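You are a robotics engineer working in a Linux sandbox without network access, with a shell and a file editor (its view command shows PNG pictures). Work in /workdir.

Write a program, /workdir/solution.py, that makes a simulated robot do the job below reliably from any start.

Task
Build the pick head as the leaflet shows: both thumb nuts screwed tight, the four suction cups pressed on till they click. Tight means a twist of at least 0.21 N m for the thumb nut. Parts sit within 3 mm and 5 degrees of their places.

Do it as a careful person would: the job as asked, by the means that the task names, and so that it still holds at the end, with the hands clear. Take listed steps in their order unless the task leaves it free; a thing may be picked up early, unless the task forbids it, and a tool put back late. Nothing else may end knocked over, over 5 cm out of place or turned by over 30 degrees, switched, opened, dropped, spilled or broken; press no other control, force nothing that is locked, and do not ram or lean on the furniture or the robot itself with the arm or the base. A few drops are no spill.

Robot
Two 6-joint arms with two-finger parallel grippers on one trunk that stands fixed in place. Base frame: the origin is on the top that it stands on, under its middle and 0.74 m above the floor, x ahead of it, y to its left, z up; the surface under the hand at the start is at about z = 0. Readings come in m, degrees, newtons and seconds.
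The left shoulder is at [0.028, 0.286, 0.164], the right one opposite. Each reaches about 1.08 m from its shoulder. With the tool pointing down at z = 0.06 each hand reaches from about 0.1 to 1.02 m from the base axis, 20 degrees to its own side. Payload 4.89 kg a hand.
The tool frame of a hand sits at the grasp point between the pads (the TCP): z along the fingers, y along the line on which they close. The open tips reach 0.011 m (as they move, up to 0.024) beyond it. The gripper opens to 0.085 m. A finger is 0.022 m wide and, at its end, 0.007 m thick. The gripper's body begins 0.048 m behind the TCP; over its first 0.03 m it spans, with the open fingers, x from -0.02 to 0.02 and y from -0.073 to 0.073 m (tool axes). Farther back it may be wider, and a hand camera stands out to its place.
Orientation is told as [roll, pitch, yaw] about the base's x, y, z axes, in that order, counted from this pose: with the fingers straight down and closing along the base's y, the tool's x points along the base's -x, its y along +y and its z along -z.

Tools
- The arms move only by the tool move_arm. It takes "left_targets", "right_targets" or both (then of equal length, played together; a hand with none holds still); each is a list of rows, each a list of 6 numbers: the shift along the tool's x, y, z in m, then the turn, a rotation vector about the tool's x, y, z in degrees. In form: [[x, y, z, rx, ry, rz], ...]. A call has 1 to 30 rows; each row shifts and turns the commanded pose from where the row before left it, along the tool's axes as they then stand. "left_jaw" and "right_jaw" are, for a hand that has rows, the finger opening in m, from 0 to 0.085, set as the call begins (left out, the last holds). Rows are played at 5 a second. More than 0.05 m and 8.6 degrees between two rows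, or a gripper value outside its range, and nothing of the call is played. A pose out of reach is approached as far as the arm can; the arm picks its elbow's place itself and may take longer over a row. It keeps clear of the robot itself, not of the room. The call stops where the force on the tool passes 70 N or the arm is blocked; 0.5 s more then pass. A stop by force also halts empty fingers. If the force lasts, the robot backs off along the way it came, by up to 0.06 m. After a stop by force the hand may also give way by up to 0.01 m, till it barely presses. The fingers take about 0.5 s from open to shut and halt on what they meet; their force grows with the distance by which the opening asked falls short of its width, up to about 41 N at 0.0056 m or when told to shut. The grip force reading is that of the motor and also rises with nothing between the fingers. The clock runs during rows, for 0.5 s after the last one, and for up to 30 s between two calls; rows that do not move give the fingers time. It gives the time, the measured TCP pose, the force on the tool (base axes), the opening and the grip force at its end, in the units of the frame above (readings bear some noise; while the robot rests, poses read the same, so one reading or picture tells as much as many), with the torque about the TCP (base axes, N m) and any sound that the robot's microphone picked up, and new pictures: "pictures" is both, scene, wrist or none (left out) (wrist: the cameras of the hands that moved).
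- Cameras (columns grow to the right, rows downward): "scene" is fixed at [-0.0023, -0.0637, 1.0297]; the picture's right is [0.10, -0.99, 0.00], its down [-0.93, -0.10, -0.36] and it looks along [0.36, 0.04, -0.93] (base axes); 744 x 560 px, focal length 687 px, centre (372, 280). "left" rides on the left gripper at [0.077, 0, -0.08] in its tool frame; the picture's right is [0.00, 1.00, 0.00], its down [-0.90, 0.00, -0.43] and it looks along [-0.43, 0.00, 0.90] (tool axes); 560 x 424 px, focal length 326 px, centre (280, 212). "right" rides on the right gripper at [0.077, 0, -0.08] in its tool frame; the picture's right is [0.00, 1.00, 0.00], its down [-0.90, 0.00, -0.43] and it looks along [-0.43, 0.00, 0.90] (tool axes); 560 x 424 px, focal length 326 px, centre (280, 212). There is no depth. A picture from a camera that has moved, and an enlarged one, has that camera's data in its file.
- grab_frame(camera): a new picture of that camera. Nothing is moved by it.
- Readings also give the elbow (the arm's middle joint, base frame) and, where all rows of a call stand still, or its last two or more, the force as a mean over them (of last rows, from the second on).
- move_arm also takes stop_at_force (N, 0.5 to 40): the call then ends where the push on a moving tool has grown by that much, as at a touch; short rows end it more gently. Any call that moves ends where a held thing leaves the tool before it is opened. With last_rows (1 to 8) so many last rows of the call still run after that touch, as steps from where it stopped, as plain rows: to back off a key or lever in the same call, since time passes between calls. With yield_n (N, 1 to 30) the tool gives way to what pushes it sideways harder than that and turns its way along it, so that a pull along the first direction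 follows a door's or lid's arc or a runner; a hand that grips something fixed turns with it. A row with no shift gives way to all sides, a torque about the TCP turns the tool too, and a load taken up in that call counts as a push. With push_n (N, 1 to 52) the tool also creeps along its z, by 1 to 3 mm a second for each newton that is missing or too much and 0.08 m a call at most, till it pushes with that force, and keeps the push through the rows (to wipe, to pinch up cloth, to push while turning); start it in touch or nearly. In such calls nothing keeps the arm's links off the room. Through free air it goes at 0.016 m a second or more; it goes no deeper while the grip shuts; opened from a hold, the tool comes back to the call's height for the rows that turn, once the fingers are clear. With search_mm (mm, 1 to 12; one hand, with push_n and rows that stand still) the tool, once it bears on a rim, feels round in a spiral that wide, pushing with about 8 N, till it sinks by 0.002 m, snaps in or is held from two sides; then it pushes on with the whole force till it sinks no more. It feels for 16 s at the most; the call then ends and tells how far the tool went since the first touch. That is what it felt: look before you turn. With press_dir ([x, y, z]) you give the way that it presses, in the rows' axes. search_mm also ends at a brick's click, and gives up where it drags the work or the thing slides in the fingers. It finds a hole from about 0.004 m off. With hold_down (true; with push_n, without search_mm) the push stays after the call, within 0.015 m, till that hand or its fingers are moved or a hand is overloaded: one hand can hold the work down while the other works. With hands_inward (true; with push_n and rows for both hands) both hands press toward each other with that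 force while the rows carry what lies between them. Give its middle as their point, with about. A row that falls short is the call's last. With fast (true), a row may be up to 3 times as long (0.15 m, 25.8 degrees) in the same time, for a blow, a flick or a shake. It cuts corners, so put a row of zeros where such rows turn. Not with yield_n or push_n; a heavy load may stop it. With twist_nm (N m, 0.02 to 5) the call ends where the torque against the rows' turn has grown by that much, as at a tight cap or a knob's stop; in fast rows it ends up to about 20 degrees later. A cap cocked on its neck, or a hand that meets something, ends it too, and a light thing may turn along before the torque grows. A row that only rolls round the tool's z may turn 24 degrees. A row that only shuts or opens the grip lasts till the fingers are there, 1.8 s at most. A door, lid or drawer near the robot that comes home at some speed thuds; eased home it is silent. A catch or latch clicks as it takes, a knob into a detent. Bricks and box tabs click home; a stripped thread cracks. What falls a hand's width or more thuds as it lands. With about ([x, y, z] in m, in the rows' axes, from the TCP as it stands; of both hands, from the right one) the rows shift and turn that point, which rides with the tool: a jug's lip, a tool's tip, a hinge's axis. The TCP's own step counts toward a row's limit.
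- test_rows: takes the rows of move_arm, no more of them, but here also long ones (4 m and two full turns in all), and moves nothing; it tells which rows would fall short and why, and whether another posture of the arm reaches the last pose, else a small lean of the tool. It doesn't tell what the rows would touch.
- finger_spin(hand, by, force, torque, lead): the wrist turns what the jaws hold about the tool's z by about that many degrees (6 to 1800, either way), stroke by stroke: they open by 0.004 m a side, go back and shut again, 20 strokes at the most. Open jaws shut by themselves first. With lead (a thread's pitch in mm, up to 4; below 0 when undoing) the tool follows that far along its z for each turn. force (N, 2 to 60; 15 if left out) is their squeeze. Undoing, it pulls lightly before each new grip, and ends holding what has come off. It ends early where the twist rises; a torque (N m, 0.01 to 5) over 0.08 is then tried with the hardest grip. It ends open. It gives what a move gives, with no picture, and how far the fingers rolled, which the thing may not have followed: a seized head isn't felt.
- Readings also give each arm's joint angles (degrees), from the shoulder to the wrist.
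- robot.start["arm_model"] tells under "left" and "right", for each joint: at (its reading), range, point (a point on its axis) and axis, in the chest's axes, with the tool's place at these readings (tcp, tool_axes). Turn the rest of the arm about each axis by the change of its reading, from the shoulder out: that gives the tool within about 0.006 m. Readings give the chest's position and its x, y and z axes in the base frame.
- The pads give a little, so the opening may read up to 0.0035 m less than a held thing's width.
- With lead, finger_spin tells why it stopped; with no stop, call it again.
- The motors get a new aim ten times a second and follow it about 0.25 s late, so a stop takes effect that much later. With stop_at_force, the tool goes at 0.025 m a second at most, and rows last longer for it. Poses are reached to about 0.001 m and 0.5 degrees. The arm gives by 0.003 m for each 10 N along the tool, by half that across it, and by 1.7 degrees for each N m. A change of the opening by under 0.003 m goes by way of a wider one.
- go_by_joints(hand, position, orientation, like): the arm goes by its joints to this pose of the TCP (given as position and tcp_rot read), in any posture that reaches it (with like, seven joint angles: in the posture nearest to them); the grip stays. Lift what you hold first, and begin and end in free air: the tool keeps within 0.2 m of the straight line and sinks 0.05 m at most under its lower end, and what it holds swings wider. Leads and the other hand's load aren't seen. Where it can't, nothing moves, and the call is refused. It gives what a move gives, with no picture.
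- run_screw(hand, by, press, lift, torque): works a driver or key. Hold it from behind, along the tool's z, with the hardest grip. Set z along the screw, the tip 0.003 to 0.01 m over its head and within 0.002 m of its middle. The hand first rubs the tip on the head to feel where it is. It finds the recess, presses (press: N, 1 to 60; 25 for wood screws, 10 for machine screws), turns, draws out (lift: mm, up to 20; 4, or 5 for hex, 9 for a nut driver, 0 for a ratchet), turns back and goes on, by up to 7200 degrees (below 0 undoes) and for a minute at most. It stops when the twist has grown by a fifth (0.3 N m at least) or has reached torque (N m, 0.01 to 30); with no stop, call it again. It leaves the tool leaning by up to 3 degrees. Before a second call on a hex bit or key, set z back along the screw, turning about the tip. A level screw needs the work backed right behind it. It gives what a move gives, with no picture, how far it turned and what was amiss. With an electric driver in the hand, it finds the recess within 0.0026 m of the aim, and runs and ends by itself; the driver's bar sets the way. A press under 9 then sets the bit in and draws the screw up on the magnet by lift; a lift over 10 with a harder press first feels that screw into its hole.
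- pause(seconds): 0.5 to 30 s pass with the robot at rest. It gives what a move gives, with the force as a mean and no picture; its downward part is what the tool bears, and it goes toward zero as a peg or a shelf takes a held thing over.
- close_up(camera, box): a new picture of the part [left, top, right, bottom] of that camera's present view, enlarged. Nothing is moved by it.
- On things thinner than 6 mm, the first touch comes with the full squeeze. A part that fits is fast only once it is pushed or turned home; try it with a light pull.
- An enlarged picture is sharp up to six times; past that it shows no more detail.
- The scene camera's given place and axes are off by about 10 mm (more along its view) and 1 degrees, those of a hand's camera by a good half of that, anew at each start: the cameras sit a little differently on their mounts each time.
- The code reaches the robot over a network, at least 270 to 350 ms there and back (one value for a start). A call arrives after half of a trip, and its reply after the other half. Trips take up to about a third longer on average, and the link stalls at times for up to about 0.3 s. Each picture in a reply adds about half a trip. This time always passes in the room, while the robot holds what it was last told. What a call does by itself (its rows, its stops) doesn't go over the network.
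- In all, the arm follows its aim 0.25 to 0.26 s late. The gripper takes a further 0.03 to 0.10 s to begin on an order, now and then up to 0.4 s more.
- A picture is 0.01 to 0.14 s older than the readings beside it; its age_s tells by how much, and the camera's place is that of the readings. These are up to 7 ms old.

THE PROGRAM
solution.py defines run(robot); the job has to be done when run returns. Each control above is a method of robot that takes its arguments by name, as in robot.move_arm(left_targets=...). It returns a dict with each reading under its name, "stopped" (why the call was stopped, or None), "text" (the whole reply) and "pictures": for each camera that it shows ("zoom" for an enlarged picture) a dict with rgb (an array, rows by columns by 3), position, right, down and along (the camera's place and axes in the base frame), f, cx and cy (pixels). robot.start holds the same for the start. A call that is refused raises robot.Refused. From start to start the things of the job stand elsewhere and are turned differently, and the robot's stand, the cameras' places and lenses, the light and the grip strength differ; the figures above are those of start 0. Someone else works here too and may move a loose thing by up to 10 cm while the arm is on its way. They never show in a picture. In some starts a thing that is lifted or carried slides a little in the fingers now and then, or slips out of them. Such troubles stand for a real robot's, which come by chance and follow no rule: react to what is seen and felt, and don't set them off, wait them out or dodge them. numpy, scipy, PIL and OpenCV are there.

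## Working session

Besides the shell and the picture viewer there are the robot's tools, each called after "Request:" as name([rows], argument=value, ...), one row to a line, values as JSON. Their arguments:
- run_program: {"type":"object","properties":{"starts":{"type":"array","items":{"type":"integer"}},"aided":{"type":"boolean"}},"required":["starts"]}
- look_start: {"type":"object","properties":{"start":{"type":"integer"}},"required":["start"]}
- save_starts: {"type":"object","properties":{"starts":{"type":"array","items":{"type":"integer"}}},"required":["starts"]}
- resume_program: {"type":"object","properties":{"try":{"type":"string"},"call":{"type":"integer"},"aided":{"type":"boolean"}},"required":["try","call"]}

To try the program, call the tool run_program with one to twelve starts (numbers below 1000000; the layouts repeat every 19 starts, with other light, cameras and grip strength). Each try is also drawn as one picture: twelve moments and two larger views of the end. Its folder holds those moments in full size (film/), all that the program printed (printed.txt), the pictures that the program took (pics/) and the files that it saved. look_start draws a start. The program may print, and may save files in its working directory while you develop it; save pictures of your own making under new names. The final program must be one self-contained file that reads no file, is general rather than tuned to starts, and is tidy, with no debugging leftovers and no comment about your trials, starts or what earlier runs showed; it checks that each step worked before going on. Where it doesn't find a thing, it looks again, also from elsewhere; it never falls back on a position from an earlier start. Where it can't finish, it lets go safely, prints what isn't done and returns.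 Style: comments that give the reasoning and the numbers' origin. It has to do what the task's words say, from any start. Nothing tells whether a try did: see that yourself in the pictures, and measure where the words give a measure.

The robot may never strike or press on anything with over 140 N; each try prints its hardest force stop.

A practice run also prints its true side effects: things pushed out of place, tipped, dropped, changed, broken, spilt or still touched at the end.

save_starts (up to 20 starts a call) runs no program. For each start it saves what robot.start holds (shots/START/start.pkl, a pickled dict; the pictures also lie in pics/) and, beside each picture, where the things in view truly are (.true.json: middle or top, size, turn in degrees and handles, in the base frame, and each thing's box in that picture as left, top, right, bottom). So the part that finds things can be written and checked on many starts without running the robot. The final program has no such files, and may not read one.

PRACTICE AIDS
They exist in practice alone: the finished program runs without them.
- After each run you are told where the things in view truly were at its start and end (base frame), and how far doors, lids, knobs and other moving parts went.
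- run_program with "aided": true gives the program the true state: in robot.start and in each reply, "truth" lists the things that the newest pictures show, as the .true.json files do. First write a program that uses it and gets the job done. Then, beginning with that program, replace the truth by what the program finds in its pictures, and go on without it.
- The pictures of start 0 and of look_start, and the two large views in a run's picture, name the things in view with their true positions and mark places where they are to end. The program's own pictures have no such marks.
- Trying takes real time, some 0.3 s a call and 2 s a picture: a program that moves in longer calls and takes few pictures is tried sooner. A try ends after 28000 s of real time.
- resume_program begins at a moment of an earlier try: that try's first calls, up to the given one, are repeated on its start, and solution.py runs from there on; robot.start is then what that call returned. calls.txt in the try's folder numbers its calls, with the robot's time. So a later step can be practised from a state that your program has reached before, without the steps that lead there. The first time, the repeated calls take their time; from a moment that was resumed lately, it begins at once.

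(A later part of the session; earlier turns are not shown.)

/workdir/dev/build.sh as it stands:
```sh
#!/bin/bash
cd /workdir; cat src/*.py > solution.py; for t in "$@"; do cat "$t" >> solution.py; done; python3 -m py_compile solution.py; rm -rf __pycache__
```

```bash
cd /workdir && cat src/70_survey.py
```

```text
# ------------------------------------------------------------------ the survey

FAR, NEAR = 0.42, 0.21  # viewing distances: with the fingers above the leaflets, and for exact work


def signs(view, shapes, known):
    """How much each pixel suggests one of these parts (0 to 1), or NaN where it can't tell."""
    trays = [thing for thing in known if thing.shape in TRAYS]
    parts = [thing for thing in known if thing.shape in SMALL]
    body = [thing for thing in known if thing.shape is BODY]  # its fittings and studs have the parts' colours
    heights = view.cover(body, 0.003)
    hidden = (~view.clear | ~np.isnan(view.cover(parts, 0.003)) | (heights > BODY.deck + MM)
              | (heights > 0) & np.isnan(view.cover(body, 0, decks=True)))
    if STEM not in shapes:
        sign = view.hue(shapes[0]) > 1
    else:
        # A stem mirrors its surroundings. On the bench it is a little greyer than that and slim ...
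        width = round(0.013 / (view.eye[2] / view.focal)) * 2 + 1
        sign = (-view.tint() / 0.25).clip(0, 1)
        bulk = cv2.morphologyEx(np.uint8(sign > 0.5), cv2.MORPH_OPEN, disc(width))
        sign[(cv2.dilate(bulk, disc(9)) > 0) | ~np.isnan(view.cover(known, 0.003))] = np.nan
        # ... and on top of a larger thing it is darker or lighter than that.
        for tray in trays:
            top = ~np.isnan(view.cover([tray], -0.003, decks=True)) & ~hidden
            if top.any():
                light = np.log(view.rgb[top, 1] + 4.0)
                sign[top] = (abs(light - np.median(light)) / 0.7).clip(0, 0.6)
    return np.where(hidden, np.float32(np.nan), sign)


def hunches(views, shapes, known, area):
    """How strongly the views agree on signs of such a part, and where; the likeliest first."""
    cell, heights = 0.003, np.array([8, 18, 28, 40, 52, 64]) * MM  # from a part on the bench to one on the body
    places = np.stack(np.meshgrid(np.arange(*area[:2], cell), np.arange(*area[2:], cell), heights), -1)
    places = places.astype(np.float32)
    votes, count = np.zeros((2, *places.shape[:-1]), np.float32)
    for view in views:
        sign = sample(signs(view, shapes, known), view.project(places), np.nan)
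        votes += np.nan_to_num(sign)
        count += ~np.isnan(sign)
    votes = ndimage.gaussian_filter(votes / (count + 0.5) * (count > 1), (1.2, 1.2, 0))
    for thing in known:
        if thing.shape in TRAYS:
            votes[thing.distance(places - 0.005 * UP) < -0.001] = 0
    # One peak to a part's size (7 cells are 21 mm). Steel gives weaker signs than the colours do.
    peaks = (votes == ndimage.maximum_filter(votes, (7, 7, 11))) & (votes > (0.3 if STEM in shapes else 0.45))
    return sorted(zip(votes[peaks], places[peaks].astype(float)), key=first, reverse=True)


def best_views(views, point, count):
    """The sharpest few views of a point, from different directions."""
    chosen = []
    for view in sorted((view for view in views if view.shows(point)), key=lambda view: math.dist(view.eye, point)):
        if all(angle(view.eye - point, other.eye - point) > 10 for other in chosen):
            chosen.append(view)
    return chosen[:count]


def times_at(place, places):
    """How often the place is among these, give or take a part's size."""
    return sum(math.dist(place, other) < 0.02 for other in places)


class Lookout:
    """Finds things with the hand cameras and keeps the bench's record true."""

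    def __init__(self, hands, bench):
        self.hands, self.bench = hands, bench
        self.doubted = []  # places that needed a closer look
        self.vacant = []  # places where that showed nothing

    def survey(self):
        """Finds the body, calibrates both cameras on it, and maps the bench with all that is on it."""
        bench, matches = self.bench, []
        bench.body = self.find_body()
        self.calibrate(FAR, matches)
        views = [match.view for match in matches]
        bench.ground.carve(views, bench.things())
        views += self.sweep(self.area(), views)
        self.calibrate(NEAR, matches)
        for shape in (RACK, BOARD):
            tray = find_flat(shape, views, self.area())
            if confirm(tray, best_views(views, tray.middle, 5), bench.things()):
                bench.fixtures.append(tray)
        self.spot_plate(views, self.area())
        bench.fixtures += [Thing(REST, shifted(plate.pose, -REST.height * UP))
                           for plate in bench.loose if plate.pose[2, 3] > REST.height / 2]
        bench.ground.carve(views, bench.things())
        self.spot_parts(views, self.area())

    def area(self):
        """Where the job's things may be: in front of the robot, on both sides of the body."""
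        y = self.bench.body.middle[1]
        return 0.0, 0.6, y - 0.47, y + 0.47

    def sight_body(self, view, x, y, reach):
        """The body as this one view shows it, which may come from an uncalibrated camera; or None."""
        body = find_flat(BODY, [view], (x - reach, x + reach, y - reach, y + reach))
        body = fit(body, [view], spread(0.01, (1, 1, 5)))
        if body.pose[1, 0] < 0:
            body.pose = body.pose @ frame(turn(UP, 180))
        return body if likeness(body, [view]) > SURE else None

    def find_body(self):
        """Looks down on one stretch of the bench after the other, from the middle outward."""
        for x, y in itertools.product((0.3, 0.4, 0.2), (-0.1, -0.35, 0.15, 0.4)):
            with contextlib.suppress(Setback):
                if seen := self.sight_body(look_at(self.hands, np.array([x, y, 0]), FAR, slant=0), x, y, 0.35):
                    heading = unit(seen.pose[:3, 0] * [1, 1, 0])
                    return Thing(BODY, frame(np.c_[heading, np.cross(UP, heading), UP], seen.middle * [1, 1, 0]))
        raise GiveUp("the body is nowhere to be seen")

    def calibrate(self, distance, matches):
        """Learns where each camera sits on its hand from two more views of the body; adds to the matches.

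        Turning the hand tells a shifted camera from a shifted body; near and far views together
        tell a shifted camera from a turned one.
        """
        body = self.bench.body
        for hand in sorted(self.hands, key=lambda hand: hand.is_parked):
            wanted, tried = len(matches) + 2, []
            for _ in range(5):
                with contextlib.suppress(Setback):
                    tried.append(view := look_at([hand], body.middle, distance, unlike=tried))
                    if seen := self.sight_body(view, *body.middle[:2], 0.15):
                        matches.append(Match(view, seen, view.marks(seen, [seen]), 2))
                if len(matches) == wanted:
                    break
            else:
                raise GiveUp(f"the {hand.name} camera can't be calibrated")
        for _ in range(2):
            solve(body, matches, body.pose, STANDING, self.hands)
            matches[:] = [Match(match.view, body, match.view.marks(body, [body]), 2) for match in matches]

    def sweep(self, area, views=(), slant=0):
        """Yields new views until each spot in the area has been seen twice, or can't be seen.

        A view counts where its pixels are under 1.5 mm, which puts five across the slimmest part.
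        """
        x, y = np.meshgrid(np.arange(*area[:2], 0.02), np.arange(*area[2:], 0.02))
        spots, views = np.dstack([x, y, 0 * x]), list(views)
        wanted = np.full(x.shape, 2.0)
        for foot, radius in [(hand.linkage.base, 0.1) for hand in self.hands] + [((0, 0), 0.08)]:
            wanted[np.hypot(x - foot[0], y - foot[1]) < radius] = 0
        for view in views:
            wanted -= view.shows(spots) & (view.grain(spots) < 1.5 * MM)
        while (ndimage.uniform_filter(wanted.clip(0, 1), 3) > 0.6).any():
            at = min(self.hands, key=lambda hand: hand.is_parked).pose[:3, 3]
            urge = (ndimage.gaussian_filter(wanted.clip(0), 4, mode="constant") * (wanted > 0)
                    / (0.2 + np.hypot(x - at[0], y - at[1]) ** 2))
            target = spots[np.unravel_index(urge.argmax(), x.shape)]
            wanted -= np.linalg.norm(spots - target, axis=-1) < 0.05
            tried = [view for view in views if math.dist(view.eye[:2], target[:2]) < 0.08]
            with contextlib.suppress(Setback):
                views.append(look_at(self.hands, target, FAR, slant, tried))
                wanted -= views[-1].shows(spots) & (views[-1].grain(spots) < 1.5 * MM)
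                self.bench.ground.carve(views[-1:], self.bench.things())
                yield views[-1]

    def spot_plate(self, views, area):
        """Finds the plate if it is missing: on its rest, on the bench, or, if it fell, askew on something."""
        bench, options = self.bench, []
        if not bench.missing([PLATE]):
            return
        for floor in (REST.height, 0, RACK.deck, STEP_OF[PLATE].home, STEP_OF[CUP].home):  # the last: on the stems
            plate = find_flat(PLATE, views, area, floor)
            near = best_views(views, plate.middle, 5)
            options.append(likeliest([fit(plate, near, tie, bench.things()) for tie in (STANDING, spread(0.01, 5))],
                                     near, bench.things()))
            if options[-1][0] > 0.8:
                break
        like, plate = max(options, key=first)
        if like > SURE:
            bench.record(plate)

    def spot_parts(self, views, area):
        """Finds the missing small parts: first those that stand upright, then the odd ones from close by."""
        bench, doubts = self.bench, []

        def wanted(place, shapes):
            explained = any(part.distance(place) < 0.008 for part in bench.loose)
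            return [] if explained else bench.missing(shapes)

        for shapes in filter(bench.missing, KINDS):
            for vote, place in hunches(views, shapes, bench.things(), area)[:20]:
                if not wanted(place, shapes):
                    continue
                near = best_views(views, place, 4)
                like, part = max((Finder(shape, near, place, 0.07, bench.things()).upright(bench.floors(shape, place))
                                  for shape in bench.missing(shapes)), key=first)
                # On the body only a close look counts, as an empty bore looks much like a part from afar.
                likely = [part] if like > SURE and not bench.is_on_body(part) else []
                # Upright brass shows well; on its edge, a nut half resembles an upright one.
                if likely and (like > 0.7 or part.shape not in KINDS[0]) and not times_at(part.middle, self.doubted):
                    bench.record(part)
                else:
                    doubts.append((vote + like - 0.3 * times_at(place, self.vacant), place, shapes, likely))
        doubts.sort(key=first, reverse=True)
        for shapes in KINDS:  # up to seven of each, as the rack's four holes look like stems from afar
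            for _, place, _, likely in [doubt for doubt in doubts if doubt[2] is shapes][:7]:
                if wanted(place, shapes):
                    with contextlib.suppress(Setback):
                        self.examine(place, bench.missing(shapes), likely)
        bench.ground.carve(views, bench.things())

    def examine(self, place, shapes, likely=()):
        """Looks closely for one of these parts there, from two sides; if one half shows, from two more."""
        views, zooms = [], []
        self.doubted.append(place)
        for enough in (SURE, SURE - 0.05):  # four views agree by chance less well than two
            for _ in range(2):
                views.append(look_at(self.hands, place, NEAR, slant=30, unlike=views))
                zooms.append(views[-1].hand.zoom(views[-1], place, max(0.06, shapes[0].radius)))
            like, part = self.identify(zooms, place, shapes, likely)
            if like > enough:
                self.doubted[-1] = part.middle
                self.bench.record(part)
                break
            if like < FAINT:
                self.vacant.append(place)
                break
            place = (place + part.middle) / 2
        self.bench.ground.carve(views, self.bench.things())

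    def identify(self, zooms, place, shapes, likely):
        """What lies at the place, as (likeness, part). The less likely an attitude, the better it has to fit."""
        known, options = self.bench.things(), []
        finders = [Finder(shape, zooms, place, 0.07, known) for shape in shapes if shape in SMALL]
        for part in likely:
            seen = fit(part, zooms, spread(0.002, 2), known)
            options.append((likeness(seen, zooms, known), SURE - FAINT, seen))
        for finder in finders:
            like, seen = finder.at_rest(self.bench.floors(finder.shape, place), 0.028)
            tipped = settle_askew(seen, zooms, known, 6)
            options += [(like, 0, seen), (likeness(tipped, zooms, known), -0.1, tipped)]
        # Unless that fits beyond doubt, it may lean on a thing near by, anywhere up to that thing's top.
        props = [thing.corners()[..., 2].max() for thing in known if thing.distance(place) < 0.02]
        if max(options, key=first)[0] < (0.7 if props else SURE):
            floors = [z for z in np.arange(0, max(props, default=0) + MM, 0.012) if -0.06 < z - place[2] < 0.015]
            options += [(like, -0.05, seen) for like, seen in (finder.askew(floors or [0]) for finder in finders)]
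        like, credit, seen = max(options, key=lambda option: option[0] + option[1])
        return like + max(credit, 0), seen

    def recheck(self, part, view):
        """Corrects the poses of a part and its neighbours from close by; forgets the part if it isn't there."""
        bench, others = self.bench, self.bench.things(but=part)
        if len(view.marks(part, others)) < FEW_MARKS:  # it is hidden from here, so the fingers will have to tell
            return True
        zoom = [view.hand.zoom(view, part.middle, part.shape.radius + 0.012)]
        examined = times_at(part.middle, self.doubted) > 0  # else it has only been seen from afar
        there = confirm(part, zoom, others) and (examined or likeness(part, zoom, others) > SURE)
        if part.shape in SMALL:  # from afar, some look much the same however they rest
            finder = Finder(part.shape, zoom, part.middle, part.shape.radius + 0.012, others)
            like, seen = finder.at_rest([part.corners()[..., 2].min()], 0.008)
            if like > max(SURE, likeness(part, zoom, others) + 0.1):
                part.pose, there = seen.pose, True
        for other in bench.loose:
            if other is not part and other.distance(part.middle) < 0.05:
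                confirm(other, [view], bench.things(but=other))
        if not there:
            bench.loose.remove(part)
            self.doubted.append(part.middle)
        return there

    def review(self, place):
        """After a setback: looks round that place, forgets the parts that are gone and finds missing ones."""
        bench, views = self.bench, []
        place = np.r_[place[:2], 0.02]
        # Twice the 0.1 m by which someone may move a thing, as a dropped one also bounces and rolls.
        area = (place[0] - 0.2, place[0] + 0.2, place[1] - 0.2, place[1] + 0.2)
        for _ in range(3):
            with contextlib.suppress(OutOfReach):
                views.append(look_at(self.hands, place, 0.3, unlike=views))
        if bench.body.distance(place) < 0.1 and not self.track_body(views):
            self.refind_body()
        bench.loose = [part for part in bench.loose
                       if part.distance(place) > 0.05 or confirm(part, views, bench.things(but=part))]
        if views:
            self.spot_plate(views, area)
            self.spot_parts(views, area)

    def search_all(self, slant):
        """Looks the whole bench over again for the missing parts."""
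        views = list(self.sweep(self.area(), slant=slant))
        self.spot_plate(views, self.area())
        self.spot_parts(views, self.area())

    def track_body(self, views, others=()):
        """The body isn't fastened, so its pose is refreshed whenever it is in sight. Returns its likeness, or 0."""
        bench = self.bench
        # Seen end-on, the body's own edges say little about its place lengthwise, but those of its parts do.
        rims = [ring(10.8, 45, part.pose[0, 3] / MM) for part in bench.fitted if part.shape is BUSH]
        plate = [carry(part.pose, PLATE.marks) for part in bench.fitted if part.shape is PLATE]
        body, others = Thing(copy.copy(BODY), bench.body.pose), [*bench.things(), *others]
        body.shape.marks = np.vstack([BODY.marks, *rims, *plate])
        if not confirm(body, views, others):
            return 0.0
        bench.body.pose = body.pose
        return likeness(body, views, others)

    def refind_body(self):
        """Looks for the body where it was and round there; keeps which of its ends is which."""
        body, views = self.bench.body, []
        hands = [hand for hand in self.hands if hand.load] or self.hands
        was, (x, y, _) = body.pose, body.middle
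        top, floor = (BODY, 0) if self.bench.free_seats(STEP_OF[PLATE]) else (PLATE, STEP_OF[PLATE].home)
        # A held plate covers the middle of each view, so some are aimed beside the body.
        for distance, ahead in ((0.3, 0), (NEAR, 0), (0.33, 0.1), (0.33, -0.1), (0.33, 0)):
            with contextlib.suppress(OutOfReach):
                views.append(look_at(hands, body.middle + ahead * X, distance, unlike=views))
            if len(views) > 1:  # one view leaves its place lengthwise in doubt
                found = find_flat(top, views, (x - 0.25, x + 0.25, y - 0.25, y + 0.25), floor).pose
                options = []
                for pose in (was, found @ frame(turn(UP, 180 * (found[:3, 0] @ was[:3, 0] < 0)), -floor * UP)):
                    body.pose = pose
                    options.append((self.track_body(views), body.pose))
                like, body.pose = max(options, key=first)
                if like > SURE:
                    return
                body.pose = was
        raise Setback("the body isn't to be seen")
```

```bash
cd /workdir && sed -n 150,391p src/40_view.py; cat dev/ev.py; sed -n 1,60p dev/off.py
```

```text
MOUNTING = spread(0.007, 0.7)  # the data sheet's tolerance for a hand camera
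COARSE, FINE = (1.0, 1.0), (0.5, 0.5, 0.25)  # a fit's passes, in mm a pixel; each pulls from 2 to 3 pixels off
SURE, FAINT = 0.5, 0.35  # the likeness from which a shape counts as found, and as present where expected
FEW_MARKS = 70  # fewer fit somewhere by chance; every shape has over 100


class Match:
    """Where one picture shows a thing's edges: the strongest edge near each projected mark."""

    def __init__(self, view, thing, marks, reach):
        pixels = view.project(carry(thing.pose, marks))
        along = unit(pixels[:, 1] - pixels[:, 0])
        across = along[:, ::-1] * [1, -1]
        steps = np.arange(-reach - 1, reach + 1.1, 0.5)
        comb = pixels[:, :1] + steps[:, None] * across[:, None]
        colours = sum(cv2.remap(view.rgb, (comb + k * along[:, None]).astype(np.float32), None, cv2.INTER_CUBIC,
                                borderMode=cv2.BORDER_REPLICATE) / 3 for k in (-1, 0, 1))
        # The peak of the colour's slope across each mark, refined by a parabola through its neighbours.
        slope = np.linalg.norm(colours[:, 2:] - colours[:, :-2], axis=2)
        before, here, after, steps = slope[:, :-2], slope[:, 1:-1], slope[:, 2:], steps[2:-2]
        merit = np.sqrt(here) * ((here >= before) & (here > after)) * np.exp(-(steps / reach) ** 2)
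        best = np.arange(len(marks)), merit.argmax(1)
        before, here, after = before[best], here[best], after[best]
        offset = steps[best[1]] + np.clip((before - after) / np.minimum(before - 2 * here + after, -1e-6), -1, 1) / 4
        self.view, self.points, self.across, self.reach = view, marks[:, 0], across, reach
        self.found = pixels[:, 0] + offset[:, None] * across
        self.weight = (merit[best] > 0) * here ** 2 / (here ** 2 + 8 ** 2)  # grain gives slopes of about 3

    def equations(self, pose):
        """Each mark's miss in pixels and weight, and its change with a step of the thing and of the mount."""
        view, points = self.view, carry(pose, self.points)
        camera, pixels = view.camera, view.project(points)
        miss = ((self.found - pixels) * self.across).sum(1)
        inward = -((pixels - view.centre) * self.across).sum(1) / view.focal
        pull = np.c_[self.across, inward] @ camera[:3, :3].T / view.grain(points)[:, None]
        by_thing = np.c_[pull, np.cross(points - pose[:3, 3], pull)]
        by_mount = -np.c_[pull @ view.tool[:3, :3], np.cross(points - camera[:3, 3], pull) @ view.tool[:3, :3]]
        return miss, self.weight, by_thing, by_mount


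def solve(thing, matches, start, tie, hands=()):
    """Moves the thing, and these hands' camera mounts, to suit the matches (robust Gauss-Newton)."""
    for slack in (4, 2, 1, 1):  # outliers count less with each round
        normal = linalg.block_diag(tie, *[MOUNTING] * len(hands))
        wish = normal @ np.concatenate([difference(start, thing.pose), *(difference(CAMERA, h.mount) for h in hands)])
        for match in matches:
            miss, weight, by_thing, by_mount = match.equations(thing.pose)
            slopes = np.hstack([by_thing, *(by_mount * (hand is match.view.hand) for hand in hands)])
            weight = weight / (1 + (miss / (slack * match.reach / 4)) ** 2)
            normal, wish = normal + slopes.T * weight @ slopes, wish + slopes.T @ (weight * miss)
        steps = np.linalg.solve(normal, wish).reshape(-1, 6)
        thing.pose = nudged(thing.pose, steps[0])
        for hand, step in zip(hands, steps[1:]):
            hand.mount = nudged(hand.mount, step)


def fit(thing, views, tie, others=(), grains=COARSE + FINE):
    """A copy of the thing, drawn onto the edges in the views from coarse to fine."""
    fitted = Thing(thing.shape, thing.pose)
    for grain in grains:
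        cuts = [view.around(fitted.middle, 1.3 * thing.shape.radius + 0.008, grain * MM) for view in views]
        marks = [(cut, cut.marks(fitted, others)) for cut in cuts]
        matches = [Match(cut, fitted, shown, 3 if grain >= 1 else 2) for cut, shown in marks if len(shown)]
        solve(fitted, matches, thing.pose, tie)
    return fitted


def likeness(thing, views, others=(), fewest=FEW_MARKS):
    """How well the views show the thing's edges: about 0 on bare bench or clutter, 1 at the very best."""
    total = count = 0
    for view in views:
        cut = view.around(thing.middle, 1.3 * thing.shape.radius, 0.35 * MM)
        pixels = cut.project(carry(thing.pose, cut.marks(thing, others)))
        total += (sample(cut.edges(thing.shape), pixels[:, 0]) * edge_phase(pixels)).real.sum()
        count += len(pixels)
    return total / max(count, fewest)


def is_buried(thing, others):
    """Whether it would stand on the bench within a tray, by more than the 2 mm that either may be off."""
    corners = thing.corners().reshape(-1, 3)
    feet = corners[corners[:, 2] < 0.002] * [1, 1, 0] + 0.005 * UP
    return len(feet) > 0 and any(other.distance(feet).min() < -0.002 for other in others if other.shape in TRAYS)


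def likeliest(things, views, others):
    """The one that the views show best and that can be there, as (likeness, thing)."""
    return max(((likeness(thing, views, others) - is_buried(thing, others), thing) for thing in things), key=first)


class EdgeMap:
    """Tells for every place in an edge field at once how well some marks fit there."""

    def __init__(self, field, border):
        self.size = field.shape
        self.padded = [fft.next_fast_len(length + math.ceil(border)) for length in field.shape]
        self.spectrum = fft.fft2(blurred(field.astype(np.complex64), 1.0), self.padded)

    def scores(self, pixels):
        stamp = np.zeros(self.padded, np.complex64)
        at = -np.rint(pixels[:, 0, ::-1]).astype(int) % self.padded
        np.add.at(stamp, tuple(at.T), edge_phase(pixels) / len(pixels))
        return fft.ifft2(self.spectrum * fft.fft2(stamp)).real[:self.size[0], :self.size[1]]


def find_flat(shape, views, area, floor=0.0):
    """The best place for a level shape in the area (x from, x to, y from, y to), by its top face's edges.

    The views are mapped onto that face's plane, where the edges have one size and only slide and turn.
    """
    cell, top = 0.0025, shape.marks[0, 0, 2]
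    marks = shape.marks[np.isclose(shape.marks[:, 0, 2], top)]
    x, y = np.meshgrid(np.arange(*area[:2], cell), np.arange(*area[2:], cell))
    plane = np.dstack([x, y, floor + top + 0 * x])
    field, count = 0, 0
    for view in views:
        pixels = view.project(plane).astype(np.float32)
        shown = sample(view.clear, pixels, False)
        flat = cv2.remap(view.rgb, pixels, None, cv2.INTER_LINEAR, borderMode=cv2.BORDER_REPLICATE)
        field, count = field + edge_field(flat) * shown, count + shown
    edges, options = EdgeMap(field / np.maximum(count, 1), shape.radius / cell), []
    for yaw in range(0, 180, 3):  # all these shapes look the same after half a turn
        scores = edges.scores((marks @ turn(UP, yaw).T)[..., :2] / cell)
        options.append((scores.max(), yaw, scores.argmax()))
    _, yaw, at = max(options)
    return Thing(shape, frame(turn(UP, yaw), (x.flat[at], y.flat[at], floor)))


def posed(shape, middle, rotation):
    """A thing given by its middle instead of its origin."""
    return Thing(shape, frame(rotation, middle - rotation[:, 2] * shape.height / 2))


def resting(shape, spot, yaw, tilt):
    """A part that is tilted so far, with its middle over the spot and its lowest point level with it."""
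    depth = -(shape.corners() @ turn(Y, tilt)[2]).min() + shape.height / 2 * math.cos(math.radians(tilt))
    return posed(shape, spot + depth * UP, turn(UP, yaw) @ turn(Y, tilt))


def shifts(reach, axes=np.eye(3), step=0.002):
    """Shifts up to the reach along each of the axes."""
    return grid(*(span(length, step) for length in reach)) @ axes.T


class Finder:
    """Searches the views for a part, within a radius of a place."""

    def __init__(self, shape, views, place, radius, others, grain=1.1 * MM):
        self.shape, self.views, self.place, self.others = shape, views, place, others
        self.cuts = [view.around(place, radius, grain) for view in views]
        self.maps = [EdgeMap(cut.edges(shape), shape.radius / cut.grain(place)) for cut in self.cuts]

    def slid(self, guess, moves):
        """The guess, shifted by that one of the moves which suits the edges best; with its score."""
        scores, middle = np.zeros(len(moves)), guess.middle
        for cut, edges in zip(self.cuts, self.maps):
            marks = cut.project(carry(guess.pose, guess.shape.edges(guess.local(cut.eye)))) - cut.project(middle)
            scores += sample(edges.scores(marks), cut.project(middle + moves))
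        return scores.max(), Thing(guess.shape, shifted(guess.pose, moves[scores.argmax()]))

    def leaders(self, guesses, moves, count):
        """The best few of the slid guesses that differ from each other."""
        chosen = []
        for _, thing in sorted((self.slid(guess, moves) for guess in guesses), key=first, reverse=True):
            if len(chosen) < count and all(angle(thing.axis, other.axis) > 15
                                           or math.dist(thing.middle, other.middle) > 0.005 for other in chosen):
                chosen.append(thing)
        return chosen

    def among(self, guesses, moves, tie, count=2):
        """The best fit that these guesses lead to, with its likeness."""
        fits = [fit(start, self.views, tie, self.others) for start in self.leaders(guesses, moves, count)]
        return likeliest(fits, self.views, self.others)

    def resting(self, floors, attitudes):
        return [resting(self.shape, np.r_[self.place[:2], z], *attitude) for z in floors for attitude in attitudes]

    def upright(self, floors):
        """Tries the part standing upright at these heights."""
        return max((self.among(self.resting([z], [(0, 0)]), shifts((0.012, 0.012, 0)), STANDING) for z in floors),
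                   key=first)

    def at_rest(self, floors, reach):
        """Tries the ways that a turned part rests on a level floor: upright, on its head, or lying any way round."""
        lying = grid(range(0, 360, 8), STEP_OF[self.shape].lies)
        guesses = self.resting(floors, [(0, 0), (0, 180), *lying])
        fits = [settle(guess, self.views, self.others) for guess in self.leaders(guesses, shifts((reach, reach, 0)), 5)]
        return likeliest(fits, self.views, self.others)

    def askew(self, floors):
        """Tries every attitude of a turned part that leans on something, from about these heights up.

        Each tilt sends its own leaders on: seen end-on, a part would fit any round blob better at first.
        """
        step, fits = math.degrees(0.006 / self.shape.radius), []  # its ends move by 6 mm
        for tilt in 90 + span(90, 90 / round(90 / step)):
            yaws = np.linspace(0, 360, round(360 * math.sin(math.radians(tilt)) / step) or 1, endpoint=False)
            guesses = self.resting(np.add(floors, 0.005), grid(yaws, [tilt]))
            for guess in self.leaders(guesses, shifts((0.024, 0.024, 0.006)), 1 + (abs(tilt - 90) < 45)):
                guess, = self.leaders(nods(guess, step / 2), shifts((0.004,) * 3), 1)
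                fits.append(settle_askew(guess, self.views, self.others, step / 4))
        return likeliest(fits, self.views, self.others)


def nods(part, degrees):
    """The part as it is, and tipped so far in six directions."""
    turns = [np.eye(3), *(turn(turn(UP, yaw) @ X, degrees) for yaw in range(0, 360, 60))]
    return [posed(part.shape, part.middle, part.pose[:3, :3] @ nod) for nod in turns]


def settle(part, views, others):
    """A copy of the part, slid by up to 4 mm and turned a little on its floor to where it suits the edges best.

    Unlike a coarse fit, this isn't led astray by the highlights on steel.
    """
    finder = Finder(part.shape, views, part.middle, part.shape.radius + 0.008, others, 0.5 * MM)
    yaws = span(6, 2) if angle(part.axis, UP) % 180 > 2 else [0]
    guesses = [posed(part.shape, part.middle, turn(UP, yaw) @ part.pose[:3, :3]) for yaw in yaws]
    return fit(finder.leaders(guesses, shifts((0.004, 0.004, 0), step=0.5 * MM), 1)[0], views, STANDING, others, FINE)


def settle_askew(part, views, others, degrees):
    """The same for a part that may also lie higher or lower and be tipped by about that much."""
    finder = Finder(part.shape, views, part.middle, part.shape.radius + 0.008, others, 0.5 * MM)
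    for tip in (degrees, degrees / 2):
        part, = finder.leaders(nods(part, tip), shifts((0.003,) * 3, step=0.6 * MM), 1)
    return fit(part, views, spread(0.002, 4), others, FINE)


def confirm(thing, views, others):
    """Tells whether the views show a resting thing about where it is thought to be; if so, corrects its pose.

    Less proof is needed for a thing being just where it was than for its having moved.
    """
    stayed = fit(thing, views, spread((0.0005, 0.0005, 0), (0, 0, 0.3)), others, FINE)
    moved = settle(thing, views, others) if thing.shape in SMALL else fit(thing, views, STANDING, others)
    like_stayed, like_moved = (likeness(fitted, views, others) for fitted in (stayed, moved))
    if like_moved > max(SURE, like_stayed + 0.04):
        thing.pose = moved.pose
    elif like_stayed > FAINT:
        thing.pose = stayed.pose
    return like_moved > SURE or like_stayed > FAINT
from off import *
ims=[]; size=int(sys.argv[1]); cols=int(sys.argv[2])
for a in sys.argv[3:]:
    if '_' in a: E=events(a); continue
    e=E[int(a.rstrip('r'))]; vs,t,o=unpack(e)
    for v in vs:
        im=overlay(v,t,o,size,marks=a[-1]!='r'); cv2.putText(im,a,(4,16),0,.55,(0,255,255),1); ims.append(im)
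mont(ims,cols)
"""offline helpers"""
import sys,glob,pickle,time,types
import numpy as np, cv2
src=''.join(open(f).read() for f in sorted(glob.glob(__import__('os').environ.get('SRC','/workdir/src')+'/*.py')))
S=types.ModuleType('S'); sys.modules['S']=S; exec(compile(src,'solution_src','exec'),S.__dict__); open('/tmp/solution_src','w').write(src)
from S import *
np.set_printoptions(precision=4,suppress=True,linewidth=190)
class FH:
    def __init__(s,name): s.name=name; s.mount=CAMERA.copy(); s.bench_tint=0.4
def oldview(f,hands,r=None,mask=True):
    d=pickle.load(open(f,'rb')); k=list(d['pictures'])[0]; p=d['pictures'][k]
    if r: d=pickle.load(open(r[1],'rb')); k=r[0]
    tool=frame(tool_axes(*d[k+'_tcp_rot']),d[k+'_position'])
    sp=carry_spheres(tool,hand_spheres(round(d[k+'_opening'],3))) if mask else np.zeros((0,4))
    return View(hands[k],tool,cv2.GaussianBlur(p['rgb'],(0,0),0.7),p['f'],np.array([p['cx'],p['cy']])-.5,sp)
def draw(v,things,sc=2,others=(),dim=True):
    im=v.rgb.copy()
    if dim: im[~v.clear]=im[~v.clear]//2+60
    im=cv2.resize(im,None,fx=sc,fy=sc,interpolation=cv2.INTER_CUBIC)[...,::-1].copy()
    for t in things:
        if t.shape.marks is None and not isinstance(t.shape,Turned): continue
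        for u in v.project(carry(t.pose,v.marks(t,[o for o in others if o is not t])[:,0])):
            cv2.circle(im,tuple(np.round((u+.5)*sc-.5).astype(int)),1 if sc>1 else 0,(0,255,0),-1)
    return im
def mont(ims,cols,name='/workdir/pics/m.png'):
    h=max(i.shape[0] for i in ims); w=max(i.shape[1] for i in ims)
    W=np.zeros((h*((len(ims)+cols-1)//cols),w*cols,3),np.uint8)
    for j,i in enumerate(ims): W[j//cols*h:j//cols*h+i.shape[0],j%cols*w:j%cols*w+i.shape[1]]=i
    cv2.imwrite(name,W)
def pp(t): return f"{t.shape.name:13s} {(t.middle*1000).round(1)} tilt {angle(t.axis,UP):.1f} yaw {np.degrees(np.arctan2(t.pose[1,0],t.pose[0,0])):.2f}"
def load(n):
    f=sorted(glob.glob(f'/workdir/runs/*_start{n}/survey.pkl'))[-1]; d=pickle.load(open(f,'rb'))
    H={h:FH(h) for h in('left','right')}
    for h in H: H[h].mount=d['mount'][h]; H[h].bench_tint=d['tint'][h]
    d['V']=[View(H[v[0]],*v[1:]) for v in d['views']]; d['H']=H; d['B']=Thing(BODY,d['body'])
    return d
def heightmap(g,sc=2):
    lv=np.searchsorted(g.LEVELS,g.height-1e-6); im=cv2.applyColorMap((lv*19).astype(np.uint8),cv2.COLORMAP_TURBO); im[g.height==0]=(255,255,255)
    return cv2.resize(im[::-1,::-1],None,fx=sc,fy=sc,interpolation=cv2.INTER_NEAREST)
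SH={s.name:s for s in(BODY,RACK,BOARD,REST,PLATE,BUSH,STEM,NUT,CUP)}
FEET=[(0.06,0.42),(0.06,-0.42)]
def fixed(n): return [Thing(SH[a],b) for a,b in pickle.load(open(f'/workdir/dev/fix{n}.pkl','rb'))]
def near_truth(d,p):
    t=min((t for t in d['truth'] if t['name'] in('guide bush','nozzle stem','thumb nut','suction cup')),key=lambda t:math.dist(t['centre'][:2],p[:2])); return t,math.dist(t['centre'][:2],p[:2])
def events(run):
    out={}
    with open(f'/workdir/runs/{run}/events.pkl','rb') as f:
        while True:
            try: e=pickle.load(f)
            except Exception: break
            out[e['n']]=e
    return out
def unpack(e):
    vs=[]
    for name,mount,tint,tool,png,focal,centre,robot in e['views']:
        h=FH(name); h.mount=mount; h.bench_tint=tint; vs.append(View(h,tool,cv2.imdecode(png,1),focal,centre,robot.astype(float)))
    return vs,Thing(SH[e['thing'][0]],e['thing'][1]),[Thing(SH[a],b) for a,b in e['others']]
def overlay(v,t,others=(),size=400,zoom=1.25,marks=True):
    c=v.project(t.middle); r=zoom*t.shape.radius/v.grain(t.middle); k=size/(2*r)
    A=np.array([[k,0,size/2-k*c[0]],[0,k,size/2-k*c[1]]]); im=cv2.warpAffine(v.rgb[...,::-1],A,(size,size),flags=cv2.INTER_CUBIC)
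```

```bash
cd /workdir && diff -rq src dev/src_v27 && echo same; dev/build.sh; cat src/50_bench.py; cd dev && OMP_NUM_THREADS=1 timeout 100 python3 ev.py 380 4 033_start1910 52 53 52r 67
```

```text
same
# ------------------------------------------------------------------ the bench

class Ground:
    """A height map of whatever stands about besides the known things: leaflets, walls, others' work.

    It starts out full and is carved away: a point is free if some view saw bare bench behind it.
    """

    CELL, CORNER, SIZE = 0.004, np.array([-0.12, -1.0]), (230, 475)  # all that the hands can get to
    # The second last level lies just above the leaflets; the last one stands for walls.
    LEVELS = np.array([6, 12, 20, 30, 42, 56, 75, 100, 130, 165, 200, 240, 280, 9999]) * MM

    def __init__(self, shoulders):
        self.points = np.moveaxis(np.indices(self.SIZE), 0, -1) * self.CELL + self.CORNER
        x, y = np.moveaxis(self.points, -1, 0)
        self.height = np.where((x < 0.6) & (abs(y) < 0.5), *self.LEVELS[-2:])  # no wall comes nearer the robot
        # The robot hides its own feet, and nothing tall can stand where its shoulders swing.
        for radius, height in ((0.22, self.LEVELS[6]), (0.1, 0)):
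            for shoulder in shoulders:
                self.height[np.hypot(x - shoulder[0], y - shoulder[1]) < radius] = height
        self.height[np.hypot(x, y) < 0.075] = 0
        self.measure()

    def carve(self, views, known):
        """Lowers the map wherever the views looked through to the bench or to a known thing."""
        for view in views:
            bare = cv2.morphologyEx(np.uint8(abs(view.tint()) < 0.15), cv2.MORPH_OPEN, np.ones((3, 3)))
            cover = view.cover(known, 0.002)  # a known thing hides only what is lower than itself
            floor = np.where(view.clear, np.where(np.isnan(cover), np.where(bare, 0, np.inf), cover), np.inf)
            for level in self.LEVELS[:-1]:
                cells = np.nonzero(self.height > level)
                points = np.c_[self.points[cells], np.full(len(cells[0]), level)]
                free = sample(floor, view.project(points), np.inf) <= level
                self.height[cells[0][free], cells[1][free]] = level
        self.erase(known)

    def erase(self, known):
        """Takes the known things out of the map; their shapes are kept clear of more exactly."""
        own = np.zeros(self.SIZE, np.uint8)
        for thing in known:
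            for solid in thing.corners(0.005):
                cells = np.rint((solid[:, :2] - self.CORNER) / self.CELL).astype(np.int32)
                cv2.fillConvexPoly(own, cv2.convexHull(cells[:, ::-1].copy()), 1)
        self.height[own > 0] = 0
        self.measure()

    def measure(self):
        """For each level, how far aside the nearest cell lies that is higher."""
        # Views from the front can't carve the air before a leaflet's face. The leaflets lean back by
        # 28 degrees and all else is low, so short of the walls a slope of 20 degrees bounds the heights.
        row = np.arange(self.SIZE[0])[:, None]
        behind = (row - np.maximum.accumulate(row * (self.height <= self.LEVELS[0]))) * self.CELL
        bound = np.maximum(behind / math.tan(math.radians(20)), self.LEVELS[6])
        height = np.where(self.height < self.LEVELS[-1], np.minimum(self.height, bound), self.height)
        cells = [cv2.distanceTransform(np.uint8(height <= level), cv2.DIST_L2, 5) for level in self.LEVELS[:-1]]
        self.aside = (np.clip(cells, 0.5, 100) - 0.5) * self.CELL
        # A wall may run along either side, also behind the shoulders, where the elbows swing and no camera
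        # sees. It is taken to stand where the bare bench ends, less 15 mm for the elbow's coarse model.
        bare = self.points[0, (self.height <= self.LEVELS[0]).sum(0) > 8, 1]
        self.sides = bare.min() + 0.015, bare.max() - 0.015

    def aside_of(self, points):
        i, j = np.clip(np.rint((points[:, :2] - self.CORNER) / self.CELL).astype(int), 0, np.subtract(self.SIZE, 1)).T
        return self.aside[:, i, j]

    def distance(self, points):
        """From each point to the nearest of the map's cells, the bench top and the side walls."""
        above = np.maximum(points[:, 2] - self.LEVELS[1:, None], 0)
        return np.min([np.sqrt((self.aside_of(points) ** 2 + above ** 2).min(0)), points[:, 2],
                       points[:, 1] - self.sides[0], self.sides[1] - points[:, 1]], axis=0)


class Bench:
    """All that is known about the workplace."""

    def __init__(self, shoulders):
        self.ground = Ground(shoulders)
        self.body = None
        self.fixtures = []  # rack, peg board and plate rest
        self.loose = []  # the job's parts that lie about
        self.fitted = []  # the parts on the body, posed in its frame

    def assembly(self):
        if self.body is None:
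            return []
        return [self.body, *(Thing(part.shape, self.body.pose @ part.pose) for part in self.fitted)]

    def things(self, but=None):
        return [thing for thing in self.assembly() + self.fixtures + self.loose if thing is not but]

    def free_seats(self, step):
        """The step's places that are still empty, as poses in the body's frame."""
        taken = [part.pose[0, 3] for part in self.fitted if part.shape is step.shape]
        return [frame(place=(x * MM, 0, step.home)) for x in step.places if x * MM not in taken]

    def record(self, part):
        """Notes a part that was just seen: as fitted if it sits in a free seat, else as loose."""
        step = STEP_OF[part.shape]
        is_due = not any(self.free_seats(earlier) for earlier in STEPS[:STEPS.index(step)])
        deepest = 0.009 if part.shape is NUT else 0.003  # a nut may have run down its thread's 7 mm
        for seat in self.free_seats(step) if is_due else ():
            off = self.body.local(part.pose[:3, 3]) - seat[:3, 3]
            # A little tighter than the task's 3 mm and 5 degrees.
            if math.hypot(*off[:2]) < 0.0025 and -deepest < off[2] < 0.002 and angle(part.axis, UP) < 4:
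                self.fitted.append(Thing(part.shape, seat))
                return
        # It is nothing new if it lies within a known part of its kind, or is a stud, which looks like a stem.
        alike = [thing for thing in self.things() if thing.shape is part.shape] + [self.body] * (part.shape is STEM)
        if all(thing.distance(part.middle) > 0 for thing in alike):
            self.loose.append(part)

    def is_on_body(self, part):
        x, y, z = abs(self.body.local(part.middle))
        return x < 0.115 and y < 0.025 and z > BODY.deck - 0.01  # over the block, or partly in a bore

    def missing(self, shapes):
        """Those kinds of which not all parts are accounted for."""
        known = [part.shape for part in self.loose + self.fitted]
        return [shape for shape in shapes if known.count(shape) < len(STEP_OF[shape].places)]

    def floors(self, shape, place):
        """The heights at which an upright part may stand near there: on the bench, or on or sunk in a tray."""
        heights = {0.0}
        for tray in [self.body, *self.fixtures]:
            if tray.distance(np.r_[place[:2], tray.shape.deck / 2]) < 0.02:
                heights |= {tray.shape.deck, max(tray.shape.deck - shape.shoulder, 0)}
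        return sorted(heights)

    def room(self, spots):
        """How far the nearest thing is from each of these spots on the bench."""
        return np.min([self.ground.aside_of(spots)[0], *(thing.distance(spots) for thing in self.things())], axis=0)

    def gap(self, spheres, but=None):
        """The least gap between (each of a stack of) sets of spheres and all that is on the bench; exact if small."""
        centres, radii = spheres[..., :3].reshape(-1, 3), spheres[..., 3].ravel()
        gaps = self.ground.distance(centres) - radii
        low = np.flatnonzero(centres[:, 2] - radii < 0.115)  # no known thing is over 0.09 m high
        x, y, reach = centres[low, 0], centres[low, 1], radii[low] + 0.02
        for thing in self.things(but):
            middle = thing.middle
            near = low[np.maximum(abs(x - middle[0]), abs(y - middle[1])) < reach + thing.shape.radius]
            if len(near):
                gaps[near] = np.minimum(gaps[near], thing.distance(centres[near]) - radii[near])
        return gaps.reshape(spheres.shape[:-1]).min(-1)
```

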